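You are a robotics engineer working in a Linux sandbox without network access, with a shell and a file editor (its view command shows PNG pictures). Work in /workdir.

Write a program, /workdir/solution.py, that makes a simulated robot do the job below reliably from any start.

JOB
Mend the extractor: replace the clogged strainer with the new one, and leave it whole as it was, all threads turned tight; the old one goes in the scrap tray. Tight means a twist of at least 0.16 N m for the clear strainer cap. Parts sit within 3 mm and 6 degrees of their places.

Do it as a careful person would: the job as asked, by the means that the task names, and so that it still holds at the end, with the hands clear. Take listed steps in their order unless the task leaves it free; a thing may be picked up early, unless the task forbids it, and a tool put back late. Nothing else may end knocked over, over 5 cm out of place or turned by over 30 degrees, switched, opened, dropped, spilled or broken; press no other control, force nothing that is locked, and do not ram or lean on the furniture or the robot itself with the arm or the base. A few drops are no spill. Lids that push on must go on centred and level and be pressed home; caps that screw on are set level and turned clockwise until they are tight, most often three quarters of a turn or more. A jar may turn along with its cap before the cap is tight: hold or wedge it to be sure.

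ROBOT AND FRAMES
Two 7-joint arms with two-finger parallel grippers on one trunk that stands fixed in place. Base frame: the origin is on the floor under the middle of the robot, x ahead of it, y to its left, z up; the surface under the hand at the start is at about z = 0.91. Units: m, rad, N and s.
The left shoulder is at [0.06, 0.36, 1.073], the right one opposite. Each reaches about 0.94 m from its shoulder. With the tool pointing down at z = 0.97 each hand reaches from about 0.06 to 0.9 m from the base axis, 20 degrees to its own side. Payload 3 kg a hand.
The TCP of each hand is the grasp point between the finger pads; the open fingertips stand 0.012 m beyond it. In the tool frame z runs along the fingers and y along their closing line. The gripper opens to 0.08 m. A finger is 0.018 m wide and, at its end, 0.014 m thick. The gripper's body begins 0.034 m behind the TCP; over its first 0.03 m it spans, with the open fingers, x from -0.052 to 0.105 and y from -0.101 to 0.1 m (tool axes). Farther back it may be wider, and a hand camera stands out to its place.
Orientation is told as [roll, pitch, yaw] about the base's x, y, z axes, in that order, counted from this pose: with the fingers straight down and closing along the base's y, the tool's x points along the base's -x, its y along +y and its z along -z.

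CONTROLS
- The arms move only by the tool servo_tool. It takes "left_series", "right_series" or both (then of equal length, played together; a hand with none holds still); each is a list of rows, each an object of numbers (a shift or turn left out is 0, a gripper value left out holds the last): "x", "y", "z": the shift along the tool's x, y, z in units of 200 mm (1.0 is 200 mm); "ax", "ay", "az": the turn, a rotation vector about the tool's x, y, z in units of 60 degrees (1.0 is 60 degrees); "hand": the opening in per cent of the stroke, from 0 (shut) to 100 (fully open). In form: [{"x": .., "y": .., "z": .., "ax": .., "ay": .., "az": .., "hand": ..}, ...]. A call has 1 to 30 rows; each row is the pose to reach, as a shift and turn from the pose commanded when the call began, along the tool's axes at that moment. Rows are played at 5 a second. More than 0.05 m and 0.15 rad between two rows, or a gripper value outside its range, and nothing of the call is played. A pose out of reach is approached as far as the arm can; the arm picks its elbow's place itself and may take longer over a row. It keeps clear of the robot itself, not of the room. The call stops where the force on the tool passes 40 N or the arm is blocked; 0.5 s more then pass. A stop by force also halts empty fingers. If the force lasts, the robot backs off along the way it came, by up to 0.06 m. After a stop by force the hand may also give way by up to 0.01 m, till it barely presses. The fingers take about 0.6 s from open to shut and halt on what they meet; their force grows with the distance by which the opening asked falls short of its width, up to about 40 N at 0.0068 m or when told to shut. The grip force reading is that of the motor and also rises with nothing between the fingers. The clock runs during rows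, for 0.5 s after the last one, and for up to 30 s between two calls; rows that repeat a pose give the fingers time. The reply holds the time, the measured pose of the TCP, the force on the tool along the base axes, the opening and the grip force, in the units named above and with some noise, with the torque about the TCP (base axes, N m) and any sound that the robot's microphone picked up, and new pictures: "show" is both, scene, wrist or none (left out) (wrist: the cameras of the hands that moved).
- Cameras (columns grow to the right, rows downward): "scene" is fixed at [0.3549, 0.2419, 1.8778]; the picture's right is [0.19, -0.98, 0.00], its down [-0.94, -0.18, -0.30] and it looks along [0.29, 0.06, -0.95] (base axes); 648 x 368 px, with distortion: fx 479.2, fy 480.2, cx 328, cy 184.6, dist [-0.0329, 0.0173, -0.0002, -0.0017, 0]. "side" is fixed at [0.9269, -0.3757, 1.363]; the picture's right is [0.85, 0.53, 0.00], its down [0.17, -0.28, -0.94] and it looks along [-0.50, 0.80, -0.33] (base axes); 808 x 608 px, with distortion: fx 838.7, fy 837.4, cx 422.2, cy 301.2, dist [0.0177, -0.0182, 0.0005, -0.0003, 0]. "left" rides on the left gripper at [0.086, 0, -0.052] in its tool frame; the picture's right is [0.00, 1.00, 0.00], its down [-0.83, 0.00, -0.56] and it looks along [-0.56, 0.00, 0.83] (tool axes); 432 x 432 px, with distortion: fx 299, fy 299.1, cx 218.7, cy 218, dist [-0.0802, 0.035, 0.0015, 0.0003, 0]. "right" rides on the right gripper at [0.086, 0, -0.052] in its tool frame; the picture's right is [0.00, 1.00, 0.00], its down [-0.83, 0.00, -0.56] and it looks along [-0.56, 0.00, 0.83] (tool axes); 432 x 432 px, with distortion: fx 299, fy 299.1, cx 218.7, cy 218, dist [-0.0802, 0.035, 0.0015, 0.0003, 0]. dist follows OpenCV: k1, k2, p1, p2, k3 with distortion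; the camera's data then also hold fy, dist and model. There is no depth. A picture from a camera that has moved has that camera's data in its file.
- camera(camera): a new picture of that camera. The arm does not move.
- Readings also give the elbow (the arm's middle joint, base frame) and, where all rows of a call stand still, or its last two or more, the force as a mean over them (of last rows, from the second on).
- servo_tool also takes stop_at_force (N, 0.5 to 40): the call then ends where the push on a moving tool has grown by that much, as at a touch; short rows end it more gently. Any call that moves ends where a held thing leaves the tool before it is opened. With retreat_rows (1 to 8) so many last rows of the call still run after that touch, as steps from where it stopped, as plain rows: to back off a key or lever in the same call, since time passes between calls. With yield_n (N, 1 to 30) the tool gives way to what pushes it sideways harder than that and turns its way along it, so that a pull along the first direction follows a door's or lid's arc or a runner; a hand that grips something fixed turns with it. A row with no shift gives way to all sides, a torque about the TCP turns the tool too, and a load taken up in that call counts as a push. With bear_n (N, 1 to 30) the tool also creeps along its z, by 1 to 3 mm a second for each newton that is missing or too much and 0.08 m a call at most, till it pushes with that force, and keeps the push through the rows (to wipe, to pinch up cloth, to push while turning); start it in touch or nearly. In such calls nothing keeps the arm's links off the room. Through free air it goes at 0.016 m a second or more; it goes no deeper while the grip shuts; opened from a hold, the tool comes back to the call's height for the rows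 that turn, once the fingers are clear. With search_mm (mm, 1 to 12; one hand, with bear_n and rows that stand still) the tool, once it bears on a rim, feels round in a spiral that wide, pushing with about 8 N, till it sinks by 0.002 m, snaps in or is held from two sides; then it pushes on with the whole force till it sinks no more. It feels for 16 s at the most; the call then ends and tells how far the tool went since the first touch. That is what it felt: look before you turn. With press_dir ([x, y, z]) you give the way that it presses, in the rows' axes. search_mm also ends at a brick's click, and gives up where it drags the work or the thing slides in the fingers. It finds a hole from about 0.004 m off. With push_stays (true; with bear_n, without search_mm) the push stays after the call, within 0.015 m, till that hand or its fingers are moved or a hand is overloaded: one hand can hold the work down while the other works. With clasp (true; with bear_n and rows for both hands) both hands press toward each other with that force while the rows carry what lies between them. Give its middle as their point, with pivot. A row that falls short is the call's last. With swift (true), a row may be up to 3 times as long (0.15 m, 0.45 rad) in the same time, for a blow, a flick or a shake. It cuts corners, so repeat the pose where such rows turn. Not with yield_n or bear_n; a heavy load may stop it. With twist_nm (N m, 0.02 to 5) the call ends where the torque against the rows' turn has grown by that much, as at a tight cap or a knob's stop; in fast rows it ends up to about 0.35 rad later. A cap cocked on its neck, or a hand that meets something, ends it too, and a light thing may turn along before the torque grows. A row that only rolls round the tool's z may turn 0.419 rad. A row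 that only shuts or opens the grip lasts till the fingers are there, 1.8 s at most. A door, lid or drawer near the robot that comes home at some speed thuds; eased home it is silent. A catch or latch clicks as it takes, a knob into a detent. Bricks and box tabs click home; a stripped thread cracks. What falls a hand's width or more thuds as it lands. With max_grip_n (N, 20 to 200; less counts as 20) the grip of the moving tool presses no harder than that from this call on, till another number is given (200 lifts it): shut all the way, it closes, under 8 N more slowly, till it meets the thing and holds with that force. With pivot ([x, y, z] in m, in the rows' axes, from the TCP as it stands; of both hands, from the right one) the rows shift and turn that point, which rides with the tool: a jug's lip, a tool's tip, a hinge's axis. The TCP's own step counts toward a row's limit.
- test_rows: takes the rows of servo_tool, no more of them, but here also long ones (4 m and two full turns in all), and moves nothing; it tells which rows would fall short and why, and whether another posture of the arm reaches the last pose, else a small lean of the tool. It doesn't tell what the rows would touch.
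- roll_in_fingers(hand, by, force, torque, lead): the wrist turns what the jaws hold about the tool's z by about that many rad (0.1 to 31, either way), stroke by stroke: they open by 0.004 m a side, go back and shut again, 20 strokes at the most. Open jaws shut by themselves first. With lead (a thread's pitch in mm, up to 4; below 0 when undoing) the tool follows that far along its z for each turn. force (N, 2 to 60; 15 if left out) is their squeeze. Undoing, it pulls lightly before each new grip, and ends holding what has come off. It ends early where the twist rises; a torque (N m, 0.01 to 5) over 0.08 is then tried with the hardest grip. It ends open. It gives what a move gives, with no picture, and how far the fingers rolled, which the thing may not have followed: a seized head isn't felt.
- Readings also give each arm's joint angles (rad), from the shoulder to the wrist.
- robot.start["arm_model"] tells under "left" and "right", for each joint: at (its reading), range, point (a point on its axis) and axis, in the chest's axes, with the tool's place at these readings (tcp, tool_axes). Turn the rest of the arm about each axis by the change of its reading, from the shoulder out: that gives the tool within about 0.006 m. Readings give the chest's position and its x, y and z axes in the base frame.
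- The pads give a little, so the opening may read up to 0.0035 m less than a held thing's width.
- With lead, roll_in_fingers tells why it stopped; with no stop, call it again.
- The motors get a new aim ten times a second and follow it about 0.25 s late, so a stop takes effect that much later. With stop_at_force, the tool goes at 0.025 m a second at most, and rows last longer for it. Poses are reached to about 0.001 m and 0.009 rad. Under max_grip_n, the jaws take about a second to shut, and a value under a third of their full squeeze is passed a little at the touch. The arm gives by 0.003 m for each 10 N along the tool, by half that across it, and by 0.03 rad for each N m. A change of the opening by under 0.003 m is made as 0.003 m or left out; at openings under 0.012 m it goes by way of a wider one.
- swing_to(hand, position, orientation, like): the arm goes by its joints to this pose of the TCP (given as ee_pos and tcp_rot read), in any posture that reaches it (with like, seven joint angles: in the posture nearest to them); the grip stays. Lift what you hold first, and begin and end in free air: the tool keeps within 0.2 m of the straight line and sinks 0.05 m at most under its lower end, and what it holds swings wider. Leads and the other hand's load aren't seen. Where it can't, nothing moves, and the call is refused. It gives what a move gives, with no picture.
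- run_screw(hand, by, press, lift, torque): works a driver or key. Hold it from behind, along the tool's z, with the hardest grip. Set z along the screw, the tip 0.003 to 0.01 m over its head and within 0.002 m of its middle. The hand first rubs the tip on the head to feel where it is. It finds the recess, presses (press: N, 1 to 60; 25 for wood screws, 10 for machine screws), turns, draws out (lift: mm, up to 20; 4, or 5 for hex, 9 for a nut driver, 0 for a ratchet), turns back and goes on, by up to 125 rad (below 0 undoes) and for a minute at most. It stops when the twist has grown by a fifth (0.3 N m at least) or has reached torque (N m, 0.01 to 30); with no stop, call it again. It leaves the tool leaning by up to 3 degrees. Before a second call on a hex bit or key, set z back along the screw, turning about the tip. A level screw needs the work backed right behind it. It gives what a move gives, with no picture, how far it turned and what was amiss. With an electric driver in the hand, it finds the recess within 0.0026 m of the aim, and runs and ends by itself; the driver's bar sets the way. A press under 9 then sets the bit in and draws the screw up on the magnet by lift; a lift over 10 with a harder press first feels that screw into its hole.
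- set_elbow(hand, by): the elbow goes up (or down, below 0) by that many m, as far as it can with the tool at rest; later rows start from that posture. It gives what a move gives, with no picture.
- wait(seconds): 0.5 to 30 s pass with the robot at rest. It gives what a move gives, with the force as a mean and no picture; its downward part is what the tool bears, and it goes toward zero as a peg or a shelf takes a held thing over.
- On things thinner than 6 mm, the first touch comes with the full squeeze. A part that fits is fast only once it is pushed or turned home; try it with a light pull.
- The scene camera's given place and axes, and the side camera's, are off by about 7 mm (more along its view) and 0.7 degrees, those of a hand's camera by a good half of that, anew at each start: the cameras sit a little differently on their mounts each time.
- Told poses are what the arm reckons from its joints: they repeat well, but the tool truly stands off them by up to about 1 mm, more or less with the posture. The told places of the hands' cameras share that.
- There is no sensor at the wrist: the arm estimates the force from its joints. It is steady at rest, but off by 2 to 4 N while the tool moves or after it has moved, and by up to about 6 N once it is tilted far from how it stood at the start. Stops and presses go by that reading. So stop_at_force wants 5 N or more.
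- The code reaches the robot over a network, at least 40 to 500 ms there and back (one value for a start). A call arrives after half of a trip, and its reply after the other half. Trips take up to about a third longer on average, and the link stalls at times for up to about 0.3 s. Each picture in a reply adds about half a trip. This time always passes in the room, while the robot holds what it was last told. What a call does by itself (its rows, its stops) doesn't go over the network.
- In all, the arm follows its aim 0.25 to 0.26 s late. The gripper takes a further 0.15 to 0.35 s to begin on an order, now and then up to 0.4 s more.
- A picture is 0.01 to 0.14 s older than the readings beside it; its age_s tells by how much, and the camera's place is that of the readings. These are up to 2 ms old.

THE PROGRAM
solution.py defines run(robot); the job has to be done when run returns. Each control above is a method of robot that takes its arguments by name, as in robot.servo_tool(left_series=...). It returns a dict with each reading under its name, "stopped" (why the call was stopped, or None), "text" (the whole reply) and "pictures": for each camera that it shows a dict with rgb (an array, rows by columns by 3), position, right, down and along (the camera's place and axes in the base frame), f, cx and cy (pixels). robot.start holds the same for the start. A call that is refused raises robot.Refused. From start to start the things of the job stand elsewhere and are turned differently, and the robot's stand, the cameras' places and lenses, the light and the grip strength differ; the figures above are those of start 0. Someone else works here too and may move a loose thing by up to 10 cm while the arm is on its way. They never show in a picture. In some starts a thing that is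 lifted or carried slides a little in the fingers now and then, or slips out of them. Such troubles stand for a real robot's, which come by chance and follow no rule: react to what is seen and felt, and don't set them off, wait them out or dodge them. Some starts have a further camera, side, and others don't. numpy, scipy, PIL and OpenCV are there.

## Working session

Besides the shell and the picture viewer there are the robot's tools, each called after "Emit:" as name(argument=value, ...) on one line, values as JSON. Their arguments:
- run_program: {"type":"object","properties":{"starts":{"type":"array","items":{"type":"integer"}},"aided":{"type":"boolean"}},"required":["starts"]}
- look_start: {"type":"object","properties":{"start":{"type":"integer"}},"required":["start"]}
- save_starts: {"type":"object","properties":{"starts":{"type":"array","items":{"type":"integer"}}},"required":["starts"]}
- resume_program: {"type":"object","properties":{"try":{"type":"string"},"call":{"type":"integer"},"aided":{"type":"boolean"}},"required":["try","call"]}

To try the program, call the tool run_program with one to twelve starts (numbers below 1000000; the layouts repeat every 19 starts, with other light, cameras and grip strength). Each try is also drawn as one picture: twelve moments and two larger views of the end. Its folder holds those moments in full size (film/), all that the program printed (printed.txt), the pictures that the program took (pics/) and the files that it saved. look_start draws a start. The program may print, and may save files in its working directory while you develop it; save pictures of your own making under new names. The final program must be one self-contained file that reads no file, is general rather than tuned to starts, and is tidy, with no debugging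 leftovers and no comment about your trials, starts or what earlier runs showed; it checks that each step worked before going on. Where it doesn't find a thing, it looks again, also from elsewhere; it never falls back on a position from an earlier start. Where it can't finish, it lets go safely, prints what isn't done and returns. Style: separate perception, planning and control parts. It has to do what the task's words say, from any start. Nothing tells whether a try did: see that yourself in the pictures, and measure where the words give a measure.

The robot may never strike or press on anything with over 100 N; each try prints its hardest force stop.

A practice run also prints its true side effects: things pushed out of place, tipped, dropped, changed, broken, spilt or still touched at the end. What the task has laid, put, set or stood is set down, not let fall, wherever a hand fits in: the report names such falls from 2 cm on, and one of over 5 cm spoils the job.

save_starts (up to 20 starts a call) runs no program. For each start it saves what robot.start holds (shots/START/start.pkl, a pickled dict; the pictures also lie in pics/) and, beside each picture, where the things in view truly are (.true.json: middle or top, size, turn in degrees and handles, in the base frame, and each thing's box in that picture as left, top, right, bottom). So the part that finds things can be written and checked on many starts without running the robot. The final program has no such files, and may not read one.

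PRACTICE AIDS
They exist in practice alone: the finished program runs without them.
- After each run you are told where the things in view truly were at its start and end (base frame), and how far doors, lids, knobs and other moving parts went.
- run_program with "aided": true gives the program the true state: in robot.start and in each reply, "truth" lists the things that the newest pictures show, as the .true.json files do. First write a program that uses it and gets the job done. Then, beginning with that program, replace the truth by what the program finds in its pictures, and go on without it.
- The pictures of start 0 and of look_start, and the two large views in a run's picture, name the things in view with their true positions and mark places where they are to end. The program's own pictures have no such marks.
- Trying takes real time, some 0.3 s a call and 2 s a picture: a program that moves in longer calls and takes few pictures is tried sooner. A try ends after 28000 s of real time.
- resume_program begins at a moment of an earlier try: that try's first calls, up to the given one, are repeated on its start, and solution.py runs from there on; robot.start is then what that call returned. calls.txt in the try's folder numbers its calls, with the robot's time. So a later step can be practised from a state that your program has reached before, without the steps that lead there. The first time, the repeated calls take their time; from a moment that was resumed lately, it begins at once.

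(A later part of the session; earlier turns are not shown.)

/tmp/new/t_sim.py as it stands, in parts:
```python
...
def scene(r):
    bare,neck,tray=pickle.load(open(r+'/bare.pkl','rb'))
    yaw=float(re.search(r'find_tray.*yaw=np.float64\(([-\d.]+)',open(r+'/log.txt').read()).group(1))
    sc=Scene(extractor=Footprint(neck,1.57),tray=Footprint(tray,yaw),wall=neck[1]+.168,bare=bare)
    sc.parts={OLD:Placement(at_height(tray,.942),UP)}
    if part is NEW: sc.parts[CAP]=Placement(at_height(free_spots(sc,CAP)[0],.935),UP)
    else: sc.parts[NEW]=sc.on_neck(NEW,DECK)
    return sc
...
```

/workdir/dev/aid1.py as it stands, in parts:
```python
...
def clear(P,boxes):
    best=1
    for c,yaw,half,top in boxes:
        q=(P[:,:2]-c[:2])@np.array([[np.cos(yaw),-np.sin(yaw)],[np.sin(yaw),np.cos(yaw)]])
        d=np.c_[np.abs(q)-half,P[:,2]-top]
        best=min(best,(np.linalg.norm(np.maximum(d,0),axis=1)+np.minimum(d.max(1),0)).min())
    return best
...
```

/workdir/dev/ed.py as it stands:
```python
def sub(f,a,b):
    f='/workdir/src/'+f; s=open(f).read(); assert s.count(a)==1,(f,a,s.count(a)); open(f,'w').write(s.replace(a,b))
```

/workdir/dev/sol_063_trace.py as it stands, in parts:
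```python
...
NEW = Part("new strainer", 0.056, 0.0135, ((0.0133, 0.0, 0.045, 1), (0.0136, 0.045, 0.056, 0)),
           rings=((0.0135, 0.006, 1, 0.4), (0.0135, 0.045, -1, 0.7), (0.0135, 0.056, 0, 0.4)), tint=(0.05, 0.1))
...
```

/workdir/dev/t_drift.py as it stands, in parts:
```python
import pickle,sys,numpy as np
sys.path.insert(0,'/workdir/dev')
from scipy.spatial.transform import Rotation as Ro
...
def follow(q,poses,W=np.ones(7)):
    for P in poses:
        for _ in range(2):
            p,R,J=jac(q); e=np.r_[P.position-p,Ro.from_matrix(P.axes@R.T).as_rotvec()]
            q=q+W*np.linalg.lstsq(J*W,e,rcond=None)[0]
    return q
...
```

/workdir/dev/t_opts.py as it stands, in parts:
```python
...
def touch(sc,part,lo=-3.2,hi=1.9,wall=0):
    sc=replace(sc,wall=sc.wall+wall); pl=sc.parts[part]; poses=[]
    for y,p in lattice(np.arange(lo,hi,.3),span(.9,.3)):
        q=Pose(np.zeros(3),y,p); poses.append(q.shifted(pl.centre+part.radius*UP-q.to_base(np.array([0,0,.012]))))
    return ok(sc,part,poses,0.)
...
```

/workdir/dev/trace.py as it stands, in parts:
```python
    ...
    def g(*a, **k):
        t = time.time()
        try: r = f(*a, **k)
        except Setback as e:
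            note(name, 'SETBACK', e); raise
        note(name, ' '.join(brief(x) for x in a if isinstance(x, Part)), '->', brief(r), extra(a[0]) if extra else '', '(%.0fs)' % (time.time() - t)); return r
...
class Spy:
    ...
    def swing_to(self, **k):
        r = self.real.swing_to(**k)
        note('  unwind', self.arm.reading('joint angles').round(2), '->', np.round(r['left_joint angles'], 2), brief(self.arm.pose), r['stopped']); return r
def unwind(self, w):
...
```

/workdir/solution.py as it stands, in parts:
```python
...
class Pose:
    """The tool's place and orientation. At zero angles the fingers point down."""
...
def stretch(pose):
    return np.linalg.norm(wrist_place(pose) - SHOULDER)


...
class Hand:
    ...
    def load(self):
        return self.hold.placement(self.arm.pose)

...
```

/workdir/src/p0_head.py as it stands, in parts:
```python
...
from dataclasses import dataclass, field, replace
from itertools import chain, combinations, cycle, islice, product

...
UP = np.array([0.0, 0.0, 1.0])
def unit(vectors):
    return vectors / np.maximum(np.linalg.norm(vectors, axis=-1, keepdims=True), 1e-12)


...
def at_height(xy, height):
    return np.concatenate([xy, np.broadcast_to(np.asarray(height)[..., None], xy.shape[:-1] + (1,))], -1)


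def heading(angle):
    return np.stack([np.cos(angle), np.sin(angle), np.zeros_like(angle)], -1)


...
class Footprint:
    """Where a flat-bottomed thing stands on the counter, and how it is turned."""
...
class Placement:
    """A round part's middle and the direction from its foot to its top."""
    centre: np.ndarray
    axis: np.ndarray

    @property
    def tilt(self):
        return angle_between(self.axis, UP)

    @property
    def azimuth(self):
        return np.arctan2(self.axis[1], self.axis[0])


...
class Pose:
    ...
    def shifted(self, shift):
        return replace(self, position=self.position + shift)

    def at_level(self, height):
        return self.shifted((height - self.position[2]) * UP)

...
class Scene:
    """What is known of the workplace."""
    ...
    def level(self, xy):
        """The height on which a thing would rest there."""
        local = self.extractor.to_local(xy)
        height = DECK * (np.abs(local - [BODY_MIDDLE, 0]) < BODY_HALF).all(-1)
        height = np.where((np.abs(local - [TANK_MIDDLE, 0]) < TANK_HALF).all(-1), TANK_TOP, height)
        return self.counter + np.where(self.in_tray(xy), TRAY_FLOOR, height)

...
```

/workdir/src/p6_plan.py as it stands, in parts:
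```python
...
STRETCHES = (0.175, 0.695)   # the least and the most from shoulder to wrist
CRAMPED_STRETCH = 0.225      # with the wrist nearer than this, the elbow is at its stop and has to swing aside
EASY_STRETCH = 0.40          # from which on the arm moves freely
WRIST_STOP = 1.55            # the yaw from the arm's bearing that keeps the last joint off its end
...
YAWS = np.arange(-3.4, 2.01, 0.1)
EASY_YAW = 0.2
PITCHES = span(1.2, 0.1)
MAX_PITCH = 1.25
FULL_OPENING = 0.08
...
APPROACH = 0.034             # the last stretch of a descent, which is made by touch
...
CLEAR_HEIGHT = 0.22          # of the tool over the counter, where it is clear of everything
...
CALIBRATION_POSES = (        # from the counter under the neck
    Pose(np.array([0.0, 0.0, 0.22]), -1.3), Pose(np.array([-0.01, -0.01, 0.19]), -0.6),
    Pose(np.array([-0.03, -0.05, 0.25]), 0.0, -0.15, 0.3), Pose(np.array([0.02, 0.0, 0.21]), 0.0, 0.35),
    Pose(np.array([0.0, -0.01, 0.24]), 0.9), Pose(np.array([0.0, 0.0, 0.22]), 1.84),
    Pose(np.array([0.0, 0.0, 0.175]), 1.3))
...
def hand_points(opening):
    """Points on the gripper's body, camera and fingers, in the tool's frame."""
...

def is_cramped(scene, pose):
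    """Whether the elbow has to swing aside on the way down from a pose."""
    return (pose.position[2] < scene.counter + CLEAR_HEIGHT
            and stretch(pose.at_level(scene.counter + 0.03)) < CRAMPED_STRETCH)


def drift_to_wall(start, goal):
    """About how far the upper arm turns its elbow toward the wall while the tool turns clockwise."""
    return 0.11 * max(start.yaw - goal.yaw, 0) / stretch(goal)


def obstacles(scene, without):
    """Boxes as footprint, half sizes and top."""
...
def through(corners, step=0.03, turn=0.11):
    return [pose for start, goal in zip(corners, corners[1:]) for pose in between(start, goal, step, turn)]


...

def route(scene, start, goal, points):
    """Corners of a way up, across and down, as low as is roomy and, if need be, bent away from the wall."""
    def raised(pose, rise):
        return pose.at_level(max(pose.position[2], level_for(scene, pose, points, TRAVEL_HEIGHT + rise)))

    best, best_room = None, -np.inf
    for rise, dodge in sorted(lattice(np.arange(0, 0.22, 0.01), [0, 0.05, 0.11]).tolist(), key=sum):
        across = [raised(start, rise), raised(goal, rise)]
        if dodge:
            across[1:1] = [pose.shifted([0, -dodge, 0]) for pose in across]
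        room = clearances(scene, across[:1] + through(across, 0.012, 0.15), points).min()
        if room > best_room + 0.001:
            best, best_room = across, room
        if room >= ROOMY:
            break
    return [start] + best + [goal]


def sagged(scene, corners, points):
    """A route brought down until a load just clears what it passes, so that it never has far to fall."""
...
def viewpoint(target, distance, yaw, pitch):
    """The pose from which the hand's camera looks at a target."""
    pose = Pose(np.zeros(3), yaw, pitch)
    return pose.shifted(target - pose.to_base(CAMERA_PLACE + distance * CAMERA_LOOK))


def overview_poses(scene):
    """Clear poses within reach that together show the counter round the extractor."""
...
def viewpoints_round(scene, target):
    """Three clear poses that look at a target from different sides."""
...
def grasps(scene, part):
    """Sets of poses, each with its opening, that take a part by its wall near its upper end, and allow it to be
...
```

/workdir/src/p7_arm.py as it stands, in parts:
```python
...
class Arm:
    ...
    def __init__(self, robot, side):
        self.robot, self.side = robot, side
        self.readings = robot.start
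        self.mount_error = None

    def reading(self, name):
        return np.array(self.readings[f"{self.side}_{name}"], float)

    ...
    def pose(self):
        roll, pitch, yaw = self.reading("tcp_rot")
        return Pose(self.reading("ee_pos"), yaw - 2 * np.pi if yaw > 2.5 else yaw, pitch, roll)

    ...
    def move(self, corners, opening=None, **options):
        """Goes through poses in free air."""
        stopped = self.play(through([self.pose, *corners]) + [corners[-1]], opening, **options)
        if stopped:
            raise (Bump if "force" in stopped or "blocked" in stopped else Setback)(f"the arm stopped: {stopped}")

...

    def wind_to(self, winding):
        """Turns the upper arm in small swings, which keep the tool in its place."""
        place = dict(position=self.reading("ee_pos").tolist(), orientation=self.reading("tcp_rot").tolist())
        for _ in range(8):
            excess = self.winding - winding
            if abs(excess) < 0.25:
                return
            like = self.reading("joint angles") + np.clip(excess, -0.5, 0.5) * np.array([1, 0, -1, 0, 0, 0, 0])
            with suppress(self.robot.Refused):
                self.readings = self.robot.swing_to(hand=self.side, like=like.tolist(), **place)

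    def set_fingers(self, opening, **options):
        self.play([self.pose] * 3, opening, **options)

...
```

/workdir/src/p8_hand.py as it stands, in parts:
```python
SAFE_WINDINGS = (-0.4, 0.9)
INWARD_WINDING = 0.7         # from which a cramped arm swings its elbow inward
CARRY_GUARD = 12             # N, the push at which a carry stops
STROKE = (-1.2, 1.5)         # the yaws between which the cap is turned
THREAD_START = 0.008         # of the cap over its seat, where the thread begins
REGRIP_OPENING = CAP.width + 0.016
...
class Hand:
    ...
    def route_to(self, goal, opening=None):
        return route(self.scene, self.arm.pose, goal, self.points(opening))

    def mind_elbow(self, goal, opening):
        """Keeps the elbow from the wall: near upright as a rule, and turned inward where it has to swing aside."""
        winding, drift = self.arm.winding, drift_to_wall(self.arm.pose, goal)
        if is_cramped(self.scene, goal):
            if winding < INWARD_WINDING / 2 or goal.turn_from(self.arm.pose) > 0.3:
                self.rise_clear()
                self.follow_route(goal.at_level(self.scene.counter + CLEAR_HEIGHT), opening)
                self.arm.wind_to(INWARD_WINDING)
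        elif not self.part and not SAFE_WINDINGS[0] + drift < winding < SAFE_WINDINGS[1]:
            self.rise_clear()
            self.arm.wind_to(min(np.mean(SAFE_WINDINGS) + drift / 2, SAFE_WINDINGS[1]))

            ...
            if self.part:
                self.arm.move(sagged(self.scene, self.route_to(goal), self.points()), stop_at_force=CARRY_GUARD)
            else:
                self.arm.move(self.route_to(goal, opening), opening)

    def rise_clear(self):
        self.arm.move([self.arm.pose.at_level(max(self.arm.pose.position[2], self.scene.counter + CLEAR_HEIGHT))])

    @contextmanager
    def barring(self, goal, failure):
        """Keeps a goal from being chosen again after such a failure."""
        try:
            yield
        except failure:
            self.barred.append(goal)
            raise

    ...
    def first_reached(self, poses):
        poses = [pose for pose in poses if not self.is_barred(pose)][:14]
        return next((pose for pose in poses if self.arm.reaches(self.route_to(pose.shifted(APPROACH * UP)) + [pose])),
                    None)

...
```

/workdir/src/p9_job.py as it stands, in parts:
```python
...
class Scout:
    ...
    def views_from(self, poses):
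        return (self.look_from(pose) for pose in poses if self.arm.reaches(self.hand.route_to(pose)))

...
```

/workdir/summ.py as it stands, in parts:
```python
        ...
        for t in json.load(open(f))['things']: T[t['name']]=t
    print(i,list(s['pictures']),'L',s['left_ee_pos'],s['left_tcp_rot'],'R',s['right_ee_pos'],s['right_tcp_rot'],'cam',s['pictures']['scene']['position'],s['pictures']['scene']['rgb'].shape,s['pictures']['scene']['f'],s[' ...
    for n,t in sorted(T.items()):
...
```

```bash
cd /workdir; cp dev/sol_072.py solution.py; python3 - <<'E'
import sys; sys.path.insert(0,'dev')
from t_drift import *
rec2,_=pickle.load(open('runs/075_start12/drift.pkl','rb'))
for r in rec2:
    if r is None: print(); continue
    P=S.Pose(**r['p1'])
    q=follow(r['q0'],[S.Pose(**d) for d in r['rows']])
    print('z %.3f st %.3f'%(P.position[2],S.stretch(P)),r['q1'],'e',r['e'],'err',(q-r['q1'])[[0,2,3]])
E
```

```text
z 1.127 st 0.311 [ 0.298 -1.044 -0.15   2.74  -0.131  1.44   0.442] e [-0.158  0.44   1.303] err [ 0.004 -0.002  0.   ]
z 1.104 st 0.291 [ 0.304 -1.049 -0.166  2.8   -0.147  1.384  0.45 ] e [-0.158  0.443  1.301] err [-0.01   0.008 -0.   ]
z 1.082 st 0.272 [ 0.297 -1.051 -0.173  2.857 -0.155  1.33   0.449] e [-0.159  0.442  1.301] err [ 0.002 -0.002 -0.   ]
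z 1.059 st 0.255 [ 0.286 -1.035 -0.182  2.909 -0.164  1.262  0.445] e [-0.157  0.44   1.304] err [ 0.005 -0.002  0.002]
z 1.037 st 0.239 [ 0.281 -1.019 -0.188  2.96  -0.173  1.196  0.447] e [-0.154  0.438  1.308] err [-0.    -0.003  0.003]
z 1.012 st 0.221 [ 0.269 -0.997 -0.199  3.012 -0.185  1.121  0.442] e [-0.149  0.434  1.313] err [ 0.004 -0.002 -0.001]
z 0.990 st 0.207 [ 0.604 -1.07  -0.597  3.028 -0.567  1.162  0.738] e [-0.115  0.537  1.285] err [-0.341  0.387  0.026]
z 1.044 st 0.243 [ 0.641 -1.14  -0.515  2.923 -0.48   1.328  0.733] e [-0.122  0.546  1.27 ] err [ 0.001  0.001 -0.   ]

z 1.127 st 0.312 [-0.278 -1.059  0.267  2.728  0.232  1.463  0.021] e [-0.162  0.274  1.297] err [-0.004  0.003  0.001]
z 1.104 st 0.294 [-0.267 -1.063  0.279  2.787  0.244  1.408  0.023] e [-0.163  0.275  1.296] err [-0.003  0.002  0.002]
z 1.082 st 0.273 [-0.255 -1.075  0.291  2.85   0.264  1.349  0.03 ] e [-0.166  0.276  1.293] err [-0.003  0.003 -0.003]
z 1.059 st 0.257 [-0.244 -1.059  0.305  2.899  0.274  1.293  0.023] e [-0.164  0.279  1.296] err [-0.002  0.004  0.003]
z 1.036 st 0.239 [-0.244 -1.045  0.337  2.951  0.307  1.229  0.023] e [-0.161  0.277  1.299] err [ 0.01  -0.012  0.003]
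z 1.012 st 0.221 [-0.23  -1.026  0.353  3.005  0.33   1.152  0.023] e [-0.158  0.28   1.303] err [-0.003  0.002 -0.003]
z 0.990 st 0.208 [-0.372 -1.042  0.546  3.03   0.518  1.138 -0.11 ] e [-0.146  0.234  1.293] err [ 0.153 -0.172  0.016]
z 0.990 st 0.208 [-0.372 -1.044  0.545  3.032  0.518  1.138 -0.11 ] e [-0.146  0.234  1.293] err [0.    0.001 0.001]
z 1.043 st 0.243 [-0.41  -1.119  0.473  2.929  0.44   1.309 -0.11 ] e [-0.156  0.225  1.277] err [ 0.003 -0.001 -0.003]
z 1.097 st 0.287 [-0.433 -1.119  0.41   2.798  0.368  1.44  -0.098] e [-0.154  0.225  1.279] err [-0.01   0.005  0.003]
z 1.150 st 0.331 [-0.464 -1.107  0.365  2.663  0.323  1.559 -0.099] e [-0.149  0.223  1.283] err [ 0.006 -0.004 -0.   ]
z 1.150 st 0.330 [-0.463 -1.11   0.363  2.665  0.325  1.559 -0.099] e [-0.149  0.223  1.283] err [-0.001  0.001 -0.002]

z 1.127 st 0.310 [-0.602 -1.18   0.475  2.714  0.435  1.564 -0.213] e [-0.136  0.179  1.261] err [-0.006  0.002 -0.   ]
z 1.105 st 0.292 [-0.583 -1.187  0.497  2.772  0.459  1.515 -0.209] e [-0.14   0.181  1.259] err [-0.005  0.003  0.   ]
z 1.081 st 0.272 [-0.574 -1.196  0.532  2.829  0.494  1.468 -0.216] e [-0.142  0.179  1.255] err [ 0.006 -0.005 -0.001]
z 1.059 st 0.255 [-0.553 -1.19   0.56   2.88   0.522  1.414 -0.215] e [-0.145  0.182  1.255] err [-0.006  0.006  0.   ]
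z 1.036 st 0.238 [-0.545 -1.18   0.606  2.929  0.569  1.354 -0.222] e [-0.143  0.182  1.256] err [ 0.008 -0.007  0.001]
z 1.013 st 0.222 [-0.522 -1.157  0.642  2.978  0.607  1.29  -0.22 ] e [-0.143  0.186  1.26 ] err [-0.006  0.005 -0.003]
z 0.991 st 0.207 [-0.515 -1.127  0.693  3.016  0.66   1.225 -0.23 ] e [-0.139  0.187  1.266] err [ 0.008 -0.006  0.001]
z 0.990 st 0.207 [-0.513 -1.127  0.695  3.018  0.663  1.222 -0.23 ] e [-0.139  0.187  1.266] err [-0.001 -0.001 -0.002]
z 1.044 st 0.246 [-0.557 -1.182  0.599  2.908  0.557  1.381 -0.215] e [-0.142  0.18   1.256] err [ 0.004 -0.004  0.006]
z 1.097 st 0.284 [-0.588 -1.196  0.511  2.793  0.476  1.501 -0.222] e [-0.14   0.178  1.256] err [-0.003  0.004 -0.003]
z 1.150 st 0.331 [-0.623 -1.164  0.454  2.649  0.412  1.616 -0.215] e [-0.131  0.178  1.266] err [ 0.001 -0.002  0.003]
z 1.149 st 0.330 [-0.621 -1.168  0.454  2.655  0.419  1.607 -0.215] e [-0.131  0.178  1.265] err [-0.002 -0.001 -0.003]

z 1.127 st 0.312 [-1.061 -1.449  0.665  2.662  0.679  1.827 -0.567] e [-0.045  0.068  1.176] err [-0.007  0.002 -0.001]
z 1.105 st 0.293 [-1.047 -1.485  0.709  2.716  0.724  1.808 -0.572] e [-0.048  0.065  1.162] err [ 0.008 -0.002  0.003]
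z 1.082 st 0.274 [-0.974 -1.463  0.738  2.779  0.744  1.733 -0.525] e [-0.067  0.074  1.168] err [-0.05   0.019 -0.007]
z 1.058 st 0.255 [-0.937 -1.471  0.789  2.833  0.789  1.691 -0.524] e [-0.075  0.077  1.162] err [-0.01   0.003 -0.003]
z 1.036 st 0.238 [-0.918 -1.484  0.848  2.878  0.846  1.66  -0.525] e [-0.079  0.076  1.155] err [ 0.005 -0.002  0.002]
z 1.014 st 0.223 [-0.894 -1.494  0.916  2.92   0.908  1.625 -0.515] e [-0.084  0.076  1.147] err [ 0.003 -0.004  0.003]
z 0.990 st 0.207 [-0.869 -1.485  0.983  2.964  0.981  1.588 -0.524] e [-0.088  0.078  1.146] err [ 0.002  0.001 -0.001]
z 0.990 st 0.207 [-0.869 -1.485  0.983  2.964  0.981  1.588 -0.524] e [-0.088  0.078  1.146] err [ 0.001  0.002 -0.001]
z 1.044 st 0.243 [-0.927 -1.492  0.827  2.866  0.833  1.674 -0.517] e [-0.078  0.075  1.153] err [-0.003  0.001 -0.001]
z 1.096 st 0.285 [-0.984 -1.449  0.709  2.745  0.716  1.752 -0.529] e [-0.065  0.075  1.174] err [-0.001 -0.002  0.001]
z 1.150 st 0.331 [-1.035 -1.388  0.614  2.611  0.627  1.826 -0.531] e [-0.052  0.079  1.197] err [0.002 0.002 0.001]
z 1.150 st 0.331 [-1.033 -1.388  0.618  2.609  0.628  1.826 -0.527] e [-0.052  0.079  1.197] err [-0.001 -0.002  0.003]

z 1.127 st 0.305 [-0.918 -1.25   0.496  2.726  0.468  1.609 -1.717] e [-0.077  0.116  1.242] err [ 0.004 -0.003 -0.   ]
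z 1.105 st 0.286 [-0.897 -1.262  0.52   2.786  0.494  1.564 -1.717] e [-0.082  0.116  1.237] err [-0.004  0.005 -0.002]
z 1.081 st 0.267 [-0.885 -1.264  0.559  2.838  0.532  1.522 -1.73 ] e [-0.084  0.116  1.235] err [ 0.005 -0.003  0.002]
z 1.060 st 0.250 [-0.859 -1.264  0.592  2.89   0.562  1.47  -1.716] e [-0.088  0.117  1.234] err [-0.009  0.006  0.002]
z 1.035 st 0.231 [-0.848 -1.262  0.639  2.944  0.613  1.415 -1.726] e [-0.089  0.117  1.232] err [ 0.009 -0.006 -0.001]
z 1.014 st 0.216 [-0.819 -1.236  0.677  2.986  0.649  1.36  -1.723] e [-0.092  0.122  1.237] err [-0.009  0.008  0.002]
z 0.990 st 0.200 [-0.806 -1.204  0.733  3.03   0.709  1.29  -1.73 ] e [-0.089  0.125  1.243] err [ 0.005 -0.004  0.001]
z 0.990 st 0.201 [-0.805 -1.206  0.731  3.03   0.709  1.29  -1.73 ] e [-0.09   0.125  1.243] err [0.    0.001 0.   ]
z 1.044 st 0.238 [-0.857 -1.264  0.623  2.925  0.597  1.44  -1.731] e [-0.088  0.116  1.233] err [ 0.005 -0.001 -0.   ]
z 1.096 st 0.280 [-0.899 -1.255  0.538  2.8    0.51   1.552 -1.728] e [-0.08   0.116  1.239] err [-0.003  0.001 -0.001]
z 1.150 st 0.327 [-0.937 -1.22   0.471  2.66   0.442  1.655 -1.726] e [-0.071  0.119  1.25 ] err [ 0.001 -0.001  0.001]
z 1.150 st 0.326 [-0.934 -1.225  0.469  2.662  0.442  1.658 -1.726] e [-0.072  0.119  1.249] err [-0.003  0.002 -0.001]

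z 1.127 st 0.313 [-0.414 -1.189  0.501  2.705  0.456  1.578  0.792] e [-0.168  0.217  1.258] err [-0.001  0.002  0.   ]
z 1.104 st 0.293 [-0.394 -1.201  0.529  2.765  0.483  1.531  0.794] e [-0.172  0.218  1.254] err [-0.004  0.001 -0.001]
z 1.081 st 0.274 [-0.375 -1.203  0.559  2.82   0.513  1.478  0.794] e [-0.175  0.22   1.252] err [-0.004 -0.    -0.   ]
z 1.059 st 0.257 [-0.358 -1.194  0.586  2.869  0.548  1.429  0.794] e [-0.176  0.223  1.253] err [-0.001  0.005  0.004]
z 1.036 st 0.238 [-0.333 -1.187  0.618  2.927  0.586  1.361  0.785] e [-0.178  0.227  1.254] err [-0.006  0.009 -0.004]
z 1.013 st 0.224 [-0.326 -1.169  0.674  2.967  0.63   1.307  0.789] e [-0.175  0.226  1.256] err [ 0.008 -0.008  0.003]
z 0.990 st 0.209 [-0.307 -1.136  0.723  3.007  0.681  1.239  0.789] e [-0.172  0.229  1.262] err [-0.001 -0.005  0.004]
z 0.990 st 0.207 [-0.307 -1.136  0.71   3.014  0.689  1.234  0.782] e [-0.172  0.23   1.263] err [-0.     0.007 -0.003]
z 1.044 st 0.245 [-0.349 -1.197  0.613  2.908  0.576  1.389  0.796] e [-0.177  0.223  1.251] err [ 0.002 -0.003  0.003]
z 1.096 st 0.285 [-0.377 -1.194  0.52   2.789  0.49   1.508  0.794] e [-0.174  0.224  1.256] err [-0.008  0.009 -0.002]
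z 1.150 st 0.331 [-0.417 -1.175  0.466  2.649  0.429  1.62   0.798] e [-0.166  0.22   1.263] err [ 0.007 -0.003  0.   ]
z 1.150 st 0.331 [-0.417 -1.173  0.466  2.649  0.429  1.618  0.796] e [-0.165  0.22   1.263] err [-0.     0.001 -0.001]
```

```bash
cd /workdir; cp -r src dev/src_072; python3 - <<'E'
import sys; sys.path.insert(0,'dev')
from ed import sub
sub('p0_head.py','from itertools import chain,','from itertools import accumulate, chain,')
sub('p6_plan.py','''CRAMPED_STRETCH = 0.225      # with the wrist nearer than this, the elbow is at its stop and has to swing aside
''','')
sub('p6_plan.py','''def is_cramped(scene, pose):
    """Whether the elbow has to swing aside on the way down from a pose."""
    return (pose.position[2] < scene.counter + CLEAR_HEIGHT
            and stretch(pose.at_level(scene.counter + 0.03)) < CRAMPED_STRETCH)


def drift_to_wall(start, goal):
    """About how far the upper arm turns its elbow toward the wall while the tool turns clockwise."""
    return 0.11 * max(start.yaw - goal.yaw, 0) / stretch(goal)


''','')
sub('p6_plan.py','''EASY_YAW = 0.2
''','''EASY_YAW = 0.2
STROKE = (-1.2, 1.5)         # the yaws between which the cap is turned
''')
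sub('p6_plan.py','''def route(scene, start, goal, points):''','''def raised_clear(scene, pose):
    return pose.at_level(max(pose.position[2], scene.counter + CLEAR_HEIGHT))


def route(scene, start, goal, points):''')
open('src/p6_posture.py','w').write('''TWIST, BEND = 2, 3           # the joints that turn the upper arm about its length and that bend the elbow
ELBOW_ROOM = 0.19            # from the elbow's middle to the wall; its housing takes up two thirds of that
INWARD_TWIST = 0.65          # from which an elbow at its stop swings away from the wall
SWING_PRICE, MAX_STRAIN = 1.0, 6.0


class Linkage:
    """An arm's joints. The robot follows a way with the least joint motion, so its postures can be foreseen."""

    def __init__(self, model, chest, chest_axes):
        self.zero, (self.lowest, self.highest) = np.array(model["at"]), np.array(model["range"]).T
        self.axes, self.points = unit(model["axis"] @ chest_axes), chest + model["point"] @ chest_axes
        self.tcp, self.tool_axes = chest + model["tcp"] @ chest_axes, (model["tool_axes"] @ chest_axes).T

    def frames(self, joints):
        """The joints' axes and a point on each, and the tool's place and axes."""
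        turn, shift, axes, points = np.eye(3), np.zeros(3), [], []
        turns = Rotation.from_rotvec(self.axes * (joints - self.zero)[:, None]).as_matrix()
        for axis, point, own in zip(self.axes, self.points, turns):
            axes.append(turn @ axis)
            points.append(turn @ point + shift)
            turn, shift = turn @ own, shift + turn @ (point - own @ point)
        return np.array(axes), np.array(points), turn @ self.tcp + shift, turn @ self.tool_axes

    def elbow(self, joints):
        return self.frames(joints)[1][BEND]

    def misfit(self, joints, pose):
        """The shift and turn from the tool to a pose, and those that each joint gives the tool."""
        axes, points, tcp, tool_axes = self.frames(joints)
        return (np.r_[pose.position - tcp, Rotation.from_matrix(pose.axes @ tool_axes.T).as_rotvec()],
                np.hstack([np.cross(axes, tcp - points), axes]).T)

    def nearest(self, joints, pose):
        """The nearest posture that puts the tool at a pose close by. A joint at its stop stays there."""
        free = np.ones(len(joints))
        for _ in range(3):
            misfit, effects = self.misfit(joints, pose)
            wanted = joints + free * np.linalg.lstsq(effects * free, misfit, rcond=0.004)[0].clip(-0.3, 0.3)
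            joints = wanted.clip(self.lowest, self.highest)
            free *= joints == wanted
        return joints

    def follow(self, joints, corners):
        return np.array(list(accumulate(through(corners, 0.04, 0.25), self.nearest, initial=joints)))

    def swings(self, joints, pose):
        """Ever longer series of postures that swing the elbow to either side, with the tool at rest."""
        for side in (1, -1):
            postures = [joints]
            for _ in range(6):
                idle = np.linalg.svd(self.misfit(postures[-1], pose)[1])[2][-1]
                postures.append(self.nearest(postures[-1] + 0.35 * side * np.sign(idle[TWIST] - idle[0]) * idle, pose))
                yield postures[1:]


def strain(scene, linkage, postures):
    """How badly the arm is posed: near the wall, twisted, or bent to its stop with the elbow not turned inward."""
    too_near = max(linkage.elbow(joints)[1] for joints in postures) + ELBOW_ROOM - scene.wall
    cramped = postures[postures[:, BEND] > linkage.highest[BEND] - 0.03]
    return ((max(too_near, 0) / 0.03) ** 2 + (np.abs(postures[:, TWIST]).max() / 0.9) ** 4
            + 5 * np.max(INWARD_TWIST - cramped[:, TWIST], initial=0))


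def sequel(scene, goal):
    """The poses that may follow on a goal: a descent and, on the neck, a clockwise stroke."""
    low = goal.at_level(max(goal.position[2] - 0.075, scene.counter + 0.03))
    on_neck = scene.extractor and np.linalg.norm(goal.position[:2] - scene.extractor.xy) < 0.01
    return [low, replace(low, yaw=STROKE[0])] if on_neck else [low]


def elbow_swing(scene, linkage, joints, start, goal):
    """The strain of the way to a goal, and the postures, if any, to swing through first, raised clear."""
    way = [raised_clear(scene, start), goal, *sequel(scene, goal)]
    joints = linkage.follow(joints, [start, way[0]])[-1]
    options = [(strain(scene, linkage, linkage.follow(joints, way)), [])]
    if options[0][0] > SWING_PRICE:
        options += [(SWING_PRICE + strain(scene, linkage, linkage.follow(postures[-1], way)), postures)
                    for postures in linkage.swings(joints, way[0])]
    return min(options, key=lambda option: option[0])
''')
sub('p7_arm.py','''        self.mount_error = None
''','''        self.linkage = Linkage(robot.start["arm_model"][side], np.array(robot.start["chest position"]),
                               np.array(robot.start["chest axes"]))
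        self.mount_error = None
''')
sub('p7_arm.py','''    @property
    def winding(self):
        """How far the upper arm is turned about its own length. Above zero, the elbow leans away from the wall."""
        return float(self.reading("joint angles")[2])

''','')
s=open('src/p7_arm.py').read(); a=s.index('    def wind_to'); b=s.index('    def set_fingers')
open('src/p7_arm.py','w').write(s[:a]+'''    def swing_through(self, postures):
        """Goes through postures that are close to one another, so that the tool keeps its place."""
        place = dict(position=self.reading("ee_pos").tolist(), orientation=self.reading("tcp_rot").tolist())
        with suppress(self.robot.Refused):
            for joints in postures:
                self.readings = self.robot.swing_to(hand=self.side, like=joints.tolist(), **place)

'''+s[b:])
sub('p8_hand.py','''SAFE_WINDINGS = (-0.4, 0.9)
INWARD_WINDING = 0.7         # from which a cramped arm swings its elbow inward
''','')
sub('p8_hand.py','''STROKE = (-1.2, 1.5)         # the yaws between which the cap is turned
''','')
s=open('src/p8_hand.py').read(); a=s.index('    def mind_elbow'); b=s.index('    @contextmanager')
open('src/p8_hand.py','w').write(s[:a]+'''    def swing_for(self, goal):
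        return elbow_swing(self.scene, self.arm.linkage, self.arm.reading("joint angles"), self.arm.pose, goal)

    def reaches(self, goal, *onward):
        return self.arm.reaches(self.route_to(goal) + list(onward)) and self.swing_for(goal)[0] < MAX_STRAIN

    def travel(self, goal, opening=None):
        """Swings the elbow first if it would come near the wall. A load is carried low, and stops at a touch."""
        _, postures = self.swing_for(goal)
        if postures:
            self.rise_clear()
            self.arm.swing_through(postures)
        with self.barring(goal, Bump):
            if self.part:
                self.arm.move(sagged(self.scene, self.route_to(goal), self.points()), stop_at_force=CARRY_GUARD)
            else:
                self.arm.move(self.route_to(goal, opening), opening)

    def rise_clear(self):
        self.arm.move([raised_clear(self.scene, self.arm.pose)])

'''+s[b:])
sub('p8_hand.py','''        return next((pose for pose in poses if self.arm.reaches(self.route_to(pose.shifted(APPROACH * UP)) + [pose])),
                    None)''','''        return next((pose for pose in poses if self.reaches(pose.shifted(APPROACH * UP), pose)), None)''')
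sub('p9_job.py','if self.arm.reaches(self.hand.route_to(pose)))','if self.hand.reaches(pose))')
E
cat build.py; ls src; python3 build.py; python3 -c "
import sys; sys.path.insert(0,'.'); import solution"; cp solution.py dev/sol_new.py; cp dev/sol_072.py solution.py
```

```text
import glob,sys
s='\n\n'.join(open(f).read().strip('\n')+'\n' for f in sorted(glob.glob('/workdir/src/p*.py')))
for extra in sys.argv[1:]: s+='\n\n'+open(extra).read()
open('/workdir/solution.py','w').write(s); compile(s,'solution.py','exec'); print(len(s.split('\n')),'lines; longest',max(map(len,s.split('\n'))))
p0_head.py
p1_view.py
p2_outline.py
p3_scene.py
p4_find.py
p5_calibrate.py
p6_plan.py
p6_posture.py
p7_arm.py
p8_hand.py
p9_job.py
1937 lines; longest 119
```

```bash
cd /workdir; cat > dev/t_post.py <<'E'
import pickle,sys,time,numpy as np
sys.path.insert(0,'/workdir/dev')
from sol_new import *
np.set_printoptions(precision=2,suppress=True,linewidth=200)
st=pickle.load(open('/workdir/shots/0/start.pkl','rb'))
L=Linkage(st['arm_model']['left'],np.array(st['chest position']),np.array(st['chest axes']))
for run in ('074','075'):
    rec,_=pickle.load(open('/workdir/runs/%s_start12/drift.pkl'%run,'rb')); errs=[]; q=None; n=0
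    for r in rec:
        if r is None: q=None; continue
        if q is None or np.abs(r['q0']-last).max()>.02 or n>=(4 if run=='074' else 20): q=r['q0']; n=0
        q=L.follow(q,[Pose(**r['p0']),Pose(**r['rows'][-1])])[-1]; last=r['q1']; n+=1
        errs.append(L.elbow(q)[1]-r['e'][1])
    print(run,'rms %.4f max %.4f'%(np.sqrt(np.mean(np.square(errs))),np.abs(errs).max()))
def flow(neck,tray,new,park,extra=()):
    sc=Scene(); sc.extractor=Footprint(np.array(neck),1.57); sc.wall=neck[1]+.168; sc.tray=Footprint(np.array(tray),0)
    q=np.array(st['left_joint angles']); p=Pose(np.array(st['left_ee_pos'])); worst=-1; T=0
    def direct(g):
        nonlocal q,p,worst
        ps=L.follow(q,[p,g]); q=ps[-1]; p=g; worst=max(worst,max(L.elbow(j)[1] for j in ps)-sc.wall)
    def go(g,tag):
        nonlocal q,p,T
        t=time.time(); c,sw=elbow_swing(sc,L,q,p,g); T=max(T,time.time()-t)
        if sw:
            direct(raised_clear(sc,p)); print('   swing before',tag,'yaw %.1f->%.1f'%(p.yaw,g.yaw),len(sw),q[:3],'->',sw[-1][:3],'cost %.1f'%c); q=sw[-1]
        elif c>1: print('   no swing before',tag,'cost %.1f'%c)
        direct(g)
    N=at_height(np.array(neck),.91)
    go(viewpoint(N+[0,0,.075],.27,0,.15),'spot')
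    for c in CALIBRATION_POSES: go(c.shifted(N),'cal')
    for o in overview_poses(sc)[:2]: go(o,'over')
    def visit(xy,z,yaw,tag): go(Pose(np.array([*xy,z+.075]),yaw),tag); direct(Pose(np.array([*xy,z]),yaw))
    visit(neck,1.03,.2,'cap')
    for _ in range(5): direct(replace(p,yaw=-1.2)); direct(replace(p,yaw=1.5))
    visit(park,.943,.2,'park'); visit(neck,1.03,.2,'old'); visit(tray,.958,.2,'tray'); direct(p.shifted(.055*UP)); visit(new,.955,.2,'new'); visit(neck,1.03,.2,'ins'); visit(park,.943,.2,'cap2'); visit(neck,1.03,1.5,'on')
    for _ in range(5): direct(replace(p,yaw=-1.2)); direct(replace(p,yaw=1.5))
    for k in range(3):
        for v in viewpoints_round(sc,N+[0,0,.11]): go(v,'check')
        visit(neck,1.035,-1.6,'regrasp')
    print(neck,'worst elbow-wall %.3f'%worst,'cpu max %.2f'%T)
flow((.78,.392),(.772,.262),(.701,.129),(.64,.385))
flow((.68,.442),(.607,.327),(.685,.184),(.55,.45))
flow((.63,.392),(.645,.255),(.482,.391),(.522,.283))
flow((.43,.492),(.311,.337),(.309,.481),(.463,.363))
flow((.48,.392),(.36,.237),(.36,.381),(.5,.263))
E
python3 dev/t_post.py
```

```text
074 rms 0.0026 max 0.0094
075 rms 0.0191 max 0.1071
   swing before cal yaw 1.8->1.3 1 [ 0.06  0.59 -0.17] -> [ 0.23  0.62 -0.43] cost 1.1
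(0.78, 0.392) worst elbow-wall -0.172 cpu max 0.13
(0.68, 0.442) worst elbow-wall -0.220 cpu max 0.01
(0.63, 0.392) worst elbow-wall -0.184 cpu max 0.01
   swing before tray yaw 0.2->0.2 4 [-0.27 -0.52 -0.06] -> [-1.2  -0.71  0.7 ] cost 2.3
   swing before cap2 yaw 0.2->0.2 4 [-1.25 -0.73  0.73] -> [-0.33 -0.52 -0.01] cost 1.0
(0.43, 0.492) worst elbow-wall -0.263 cpu max 0.07
(0.48, 0.392) worst elbow-wall -0.174 cpu max 0.01
```

```bash
cd /workdir; cat > dev/t_post2.py <<'E'
import pickle,sys,time,numpy as np
sys.path.insert(0,'/workdir/dev')
from sol_new import *
np.set_printoptions(precision=2,suppress=True,linewidth=200)
st=pickle.load(open('/workdir/shots/0/start.pkl','rb'))
L=Linkage(st['arm_model']['left'],np.array(st['chest position']),np.array(st['chest axes']))
def flow(neck,tray):
    rng=np.random.default_rng(0)
    sc=Scene(); sc.extractor=Footprint(np.array(neck),1.57); sc.wall=neck[1]+.168; sc.tray=Footprint(np.array(tray),0)
    q=np.array(st['left_joint angles']); p=Pose(np.array(st['left_ee_pos'])); worst=-1; T=0; n=sw_n=ref=0; low=2; tw=0; ymin=1
    def direct(corners):
        nonlocal q,p,worst,low,tw,ymin
        ps=L.follow(q,[p,*corners]); q=ps[-1]; p=corners[-1]; e=np.array([L.elbow(j) for j in ps])
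        if e[:,1].max()-sc.wall>-.14: print('    near %.3f'%(e[:,1].max()-sc.wall),p.position,'%.1f %.1f'%(p.yaw,p.pitch),ps[e[:,1].argmax()])
        worst=max(worst,e[:,1].max()-sc.wall); low=min(low,e[:,2].min()); tw=max(tw,np.abs(ps[:,2]).max()); ymin=min(ymin,e[:,1].min())
        m=L.misfit(q,p)[0]
        if np.abs(m).max()>.02: print('    misfit',m,q)
    def go(g):
        nonlocal q,p,T,n,sw_n,ref
        t=time.time(); c,sw=elbow_swing(sc,L,q,p,g); T=max(T,time.time()-t); n+=1
        if c>MAX_STRAIN: ref+=1; print('    refused %.1f'%c,g.position,'%.1f %.1f'%(g.yaw,g.pitch),'st %.2f'%stretch(g)); return False
        if sw: direct([raised_clear(sc,p)]); q=sw[-1]; sw_n+=1
        direct(route(sc,p,g,hand_points(.08))[1:]); return True
    N=at_height(np.array(neck),.91)
    for k in range(25):
        go(overview_poses(sc)[rng.integers(2)])
        xy=np.array(neck)+[rng.uniform(-.17,.2),rng.uniform(-.3,.1)]
        for v in viewpoints_round(sc,at_height(xy,sc.level(xy)+.02)): go(v)
        sc.parts={NEW:Placement(at_height(xy,sc.level(xy)+.013),heading(np.array(rng.uniform(-3.14,3.14))))}
        for g in next(grasps(sc,NEW))[0][:5]:
            if go(g.shifted(.075*UP)): direct([g]); direct([g.shifted(.034*UP)]); break
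        sc.parts={}
    print(neck,'worst elbow-wall %.3f'%worst,'cpu max %.2f'%T,'moves',n,'swings',sw_n,'refused',ref,'elbow z min %.2f y min %.2f'%(low,ymin),'twist %.2f'%tw)
flow((.78,.392),(.772,.262))
flow((.68,.442),(.607,.327))
flow((.63,.392),(.645,.255))
flow((.43,.492),(.311,.337))
flow((.48,.392),(.36,.237))
E
python3 dev/t_post2.py
```

```text
    misfit [-0.02  0.01 -0.   -0.   -0.   -0.  ] [ 0.28  1.51 -0.14  0.1  -0.17  1.12 -2.48]
    misfit [-0.02  0.01 -0.   -0.   -0.   -0.  ] [ 0.28  1.46 -0.13  0.1  -0.16  1.17 -2.49]
    misfit [-0.04  0.01 -0.03 -0.   -0.01  0.  ] [ 0.16  0.9  -0.05  0.1   0.08  2.34  0.18]
    misfit [-0.05  0.01 -0.01 -0.   -0.01  0.  ] [ 0.23  1.24 -0.02  0.1   0.02  1.81 -1.27]
    misfit [-0.21  0.04 -0.03 -0.01 -0.04  0.01] [ 0.17  1.33  0.06  0.1   0.15  1.29 -0.44]
    misfit [-0.06  0.02 -0.02 -0.   -0.01  0.  ] [ 0.29  1.23 -0.06  0.1   0.06  1.82  0.58]
    misfit [-0.11  0.04 -0.02 -0.01 -0.02 -0.01] [ 0.38  1.34 -0.22  0.1  -0.11  1.48  0.93]
    misfit [-0.12  0.04 -0.01 -0.01 -0.02 -0.  ] [ 0.38  1.46 -0.21  0.1  -0.12  1.36  0.96]
    misfit [ 0.08  0.26  0.23 -0.24 -0.42  0.69] [ 0.76  1.73 -0.79  0.1   0.5   1.46  0.54]
    misfit [-0.07  0.03 -0.03 -0.   -0.02 -0.01] [ 0.44  1.19 -1.49  0.1   1.14  1.7   0.83]
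    misfit [-0.07 -0.   -0.03  0.   -0.02 -0.  ] [-0.05  1.1   0.19  0.1  -0.18  1.96 -1.53]
    misfit [-0.09  0.   -0.04 -0.   -0.02 -0.  ] [ 0.    1.08  0.12  0.1  -0.11  1.98  0.32]
    misfit [-0.12  0.03 -0.05 -0.   -0.03 -0.01] [ 0.29  1.16 -0.16  0.1  -0.35  1.82  1.34]
    misfit [-0.11  0.02 -0.04 -0.   -0.03 -0.01] [ 0.16  1.18 -0.11  0.1  -0.3   1.79  1.31]
    misfit [-0.14  0.02 -0.03 -0.   -0.03 -0.01] [ 0.15  1.3  -0.1   0.1  -0.29  1.68  1.34]
    misfit [-0.13  0.02 -0.03 -0.   -0.03 -0.01] [ 0.16  1.26 -0.1   0.1  -0.29  1.72  1.33]
    misfit [-0.02  0.   -0.01 -0.   -0.01  0.  ] [-0.01  1.16  0.2   0.1  -0.05  1.67 -0.56]
    misfit [-0.05  0.   -0.01 -0.   -0.01  0.  ] [ 0.09  1.38  0.17  0.1  -0.07  1.17 -0.21]
    misfit [-0.03  0.01 -0.   -0.   -0.01 -0.  ] [ 0.23  1.38 -0.02  0.1  -0.23  1.23  0.56]
    misfit [-0.03 -0.   -0.01 -0.   -0.01  0.  ] [-0.05  1.16  0.19  0.1  -0.04  1.68 -0.6 ]
    misfit [-0.05  0.   -0.01 -0.   -0.01  0.  ] [ 0.05  1.38  0.17  0.1  -0.05  1.18 -0.25]
    misfit [-0.04  0.01 -0.01 -0.   -0.01 -0.  ] [ 0.19  1.38 -0.03  0.1  -0.21  1.23  0.52]
    misfit [-0.03  0.   -0.01 -0.   -0.01 -0.  ] [ 0.09  1.24  0.13  0.1  -0.13  1.81 -1.4 ]
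    misfit [-0.05  0.01 -0.01 -0.   -0.01 -0.  ] [ 0.14  1.23  0.09  0.1  -0.09  1.82  0.45]
    misfit [-0.05  0.02 -0.01 -0.   -0.01 -0.01] [ 0.39  1.31 -0.18  0.1  -0.33  1.72  1.5 ]
    misfit [-0.04  0.01 -0.03 -0.   -0.01  0.  ] [ 0.15  0.9   0.12  0.1  -0.07  2.34  0.19]
    misfit [-0.02 -0.   -0.01 -0.   -0.    0.  ] [-0.06  1.16  0.18  0.1  -0.03  1.68 -0.61]
    misfit [-0.03  0.01 -0.   -0.   -0.01 -0.  ] [ 0.18  1.38 -0.03  0.1  -0.21  1.22  0.51]
    misfit [-0.03  0.   -0.01 -0.   -0.01 -0.  ] [ 0.03  1.24  0.13  0.1  -0.13  1.81 -1.45]
    misfit [-0.05  0.   -0.02 -0.   -0.01 -0.  ] [ 0.08  1.23  0.09  0.1  -0.09  1.82  0.39]
    misfit [-0.07  0.02 -0.02 -0.   -0.01 -0.01] [ 0.34  1.31 -0.18  0.1  -0.33  1.7   1.45]
    misfit [-0.04  0.01 -0.03 -0.   -0.01  0.  ] [ 0.15  0.9   0.12  0.1  -0.07  2.34  0.19]
    misfit [-0.09 -0.   -0.03  0.   -0.02 -0.  ] [-0.03  1.21  0.08  0.1  -0.08  1.59 -0.02]
    misfit [-0.13  0.02 -0.03 -0.   -0.02 -0.01] [ 0.17  1.29 -0.1   0.1  -0.24  1.41  0.76]
(0.78, 0.392) worst elbow-wall -0.167 cpu max 0.13 moves 108 swings 4 refused 0 elbow z min 0.97 y min 0.19 twist 1.59
(0.68, 0.442) worst elbow-wall -0.191 cpu max 0.09 moves 112 swings 4 refused 0 elbow z min 1.22 y min 0.23 twist 0.91
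(0.63, 0.392) worst elbow-wall -0.148 cpu max 0.12 moves 115 swings 9 refused 0 elbow z min 1.23 y min 0.22 twist 0.91
    misfit [-0.03  0.02 -0.01 -0.   -0.01 -0.  ] [ 0.08 -0.48  0.59  3.04 -0.06  0.22  0.81]
    misfit [-0.02  0.02 -0.01 -0.   -0.   -0.  ] [ 0.22 -0.64  0.45  3.04 -0.    0.39  0.74]
(0.43, 0.492) worst elbow-wall -0.191 cpu max 0.18 moves 113 swings 16 refused 0 elbow z min 1.07 y min 0.04 twist 1.25
    misfit [-0.03  0.01 -0.01 -0.   -0.01 -0.  ] [-0.31 -0.47  0.54  3.04 -0.14  0.23 -2.27]
    misfit [-0.03  0.01 -0.01 -0.   -0.01 -0.  ] [-0.16 -0.63  0.41  3.04 -0.08  0.4  -2.34]
(0.48, 0.392) worst elbow-wall -0.156 cpu max 0.17 moves 115 swings 23 refused 0 elbow z min 1.14 y min 0.05 twist 1.01
```

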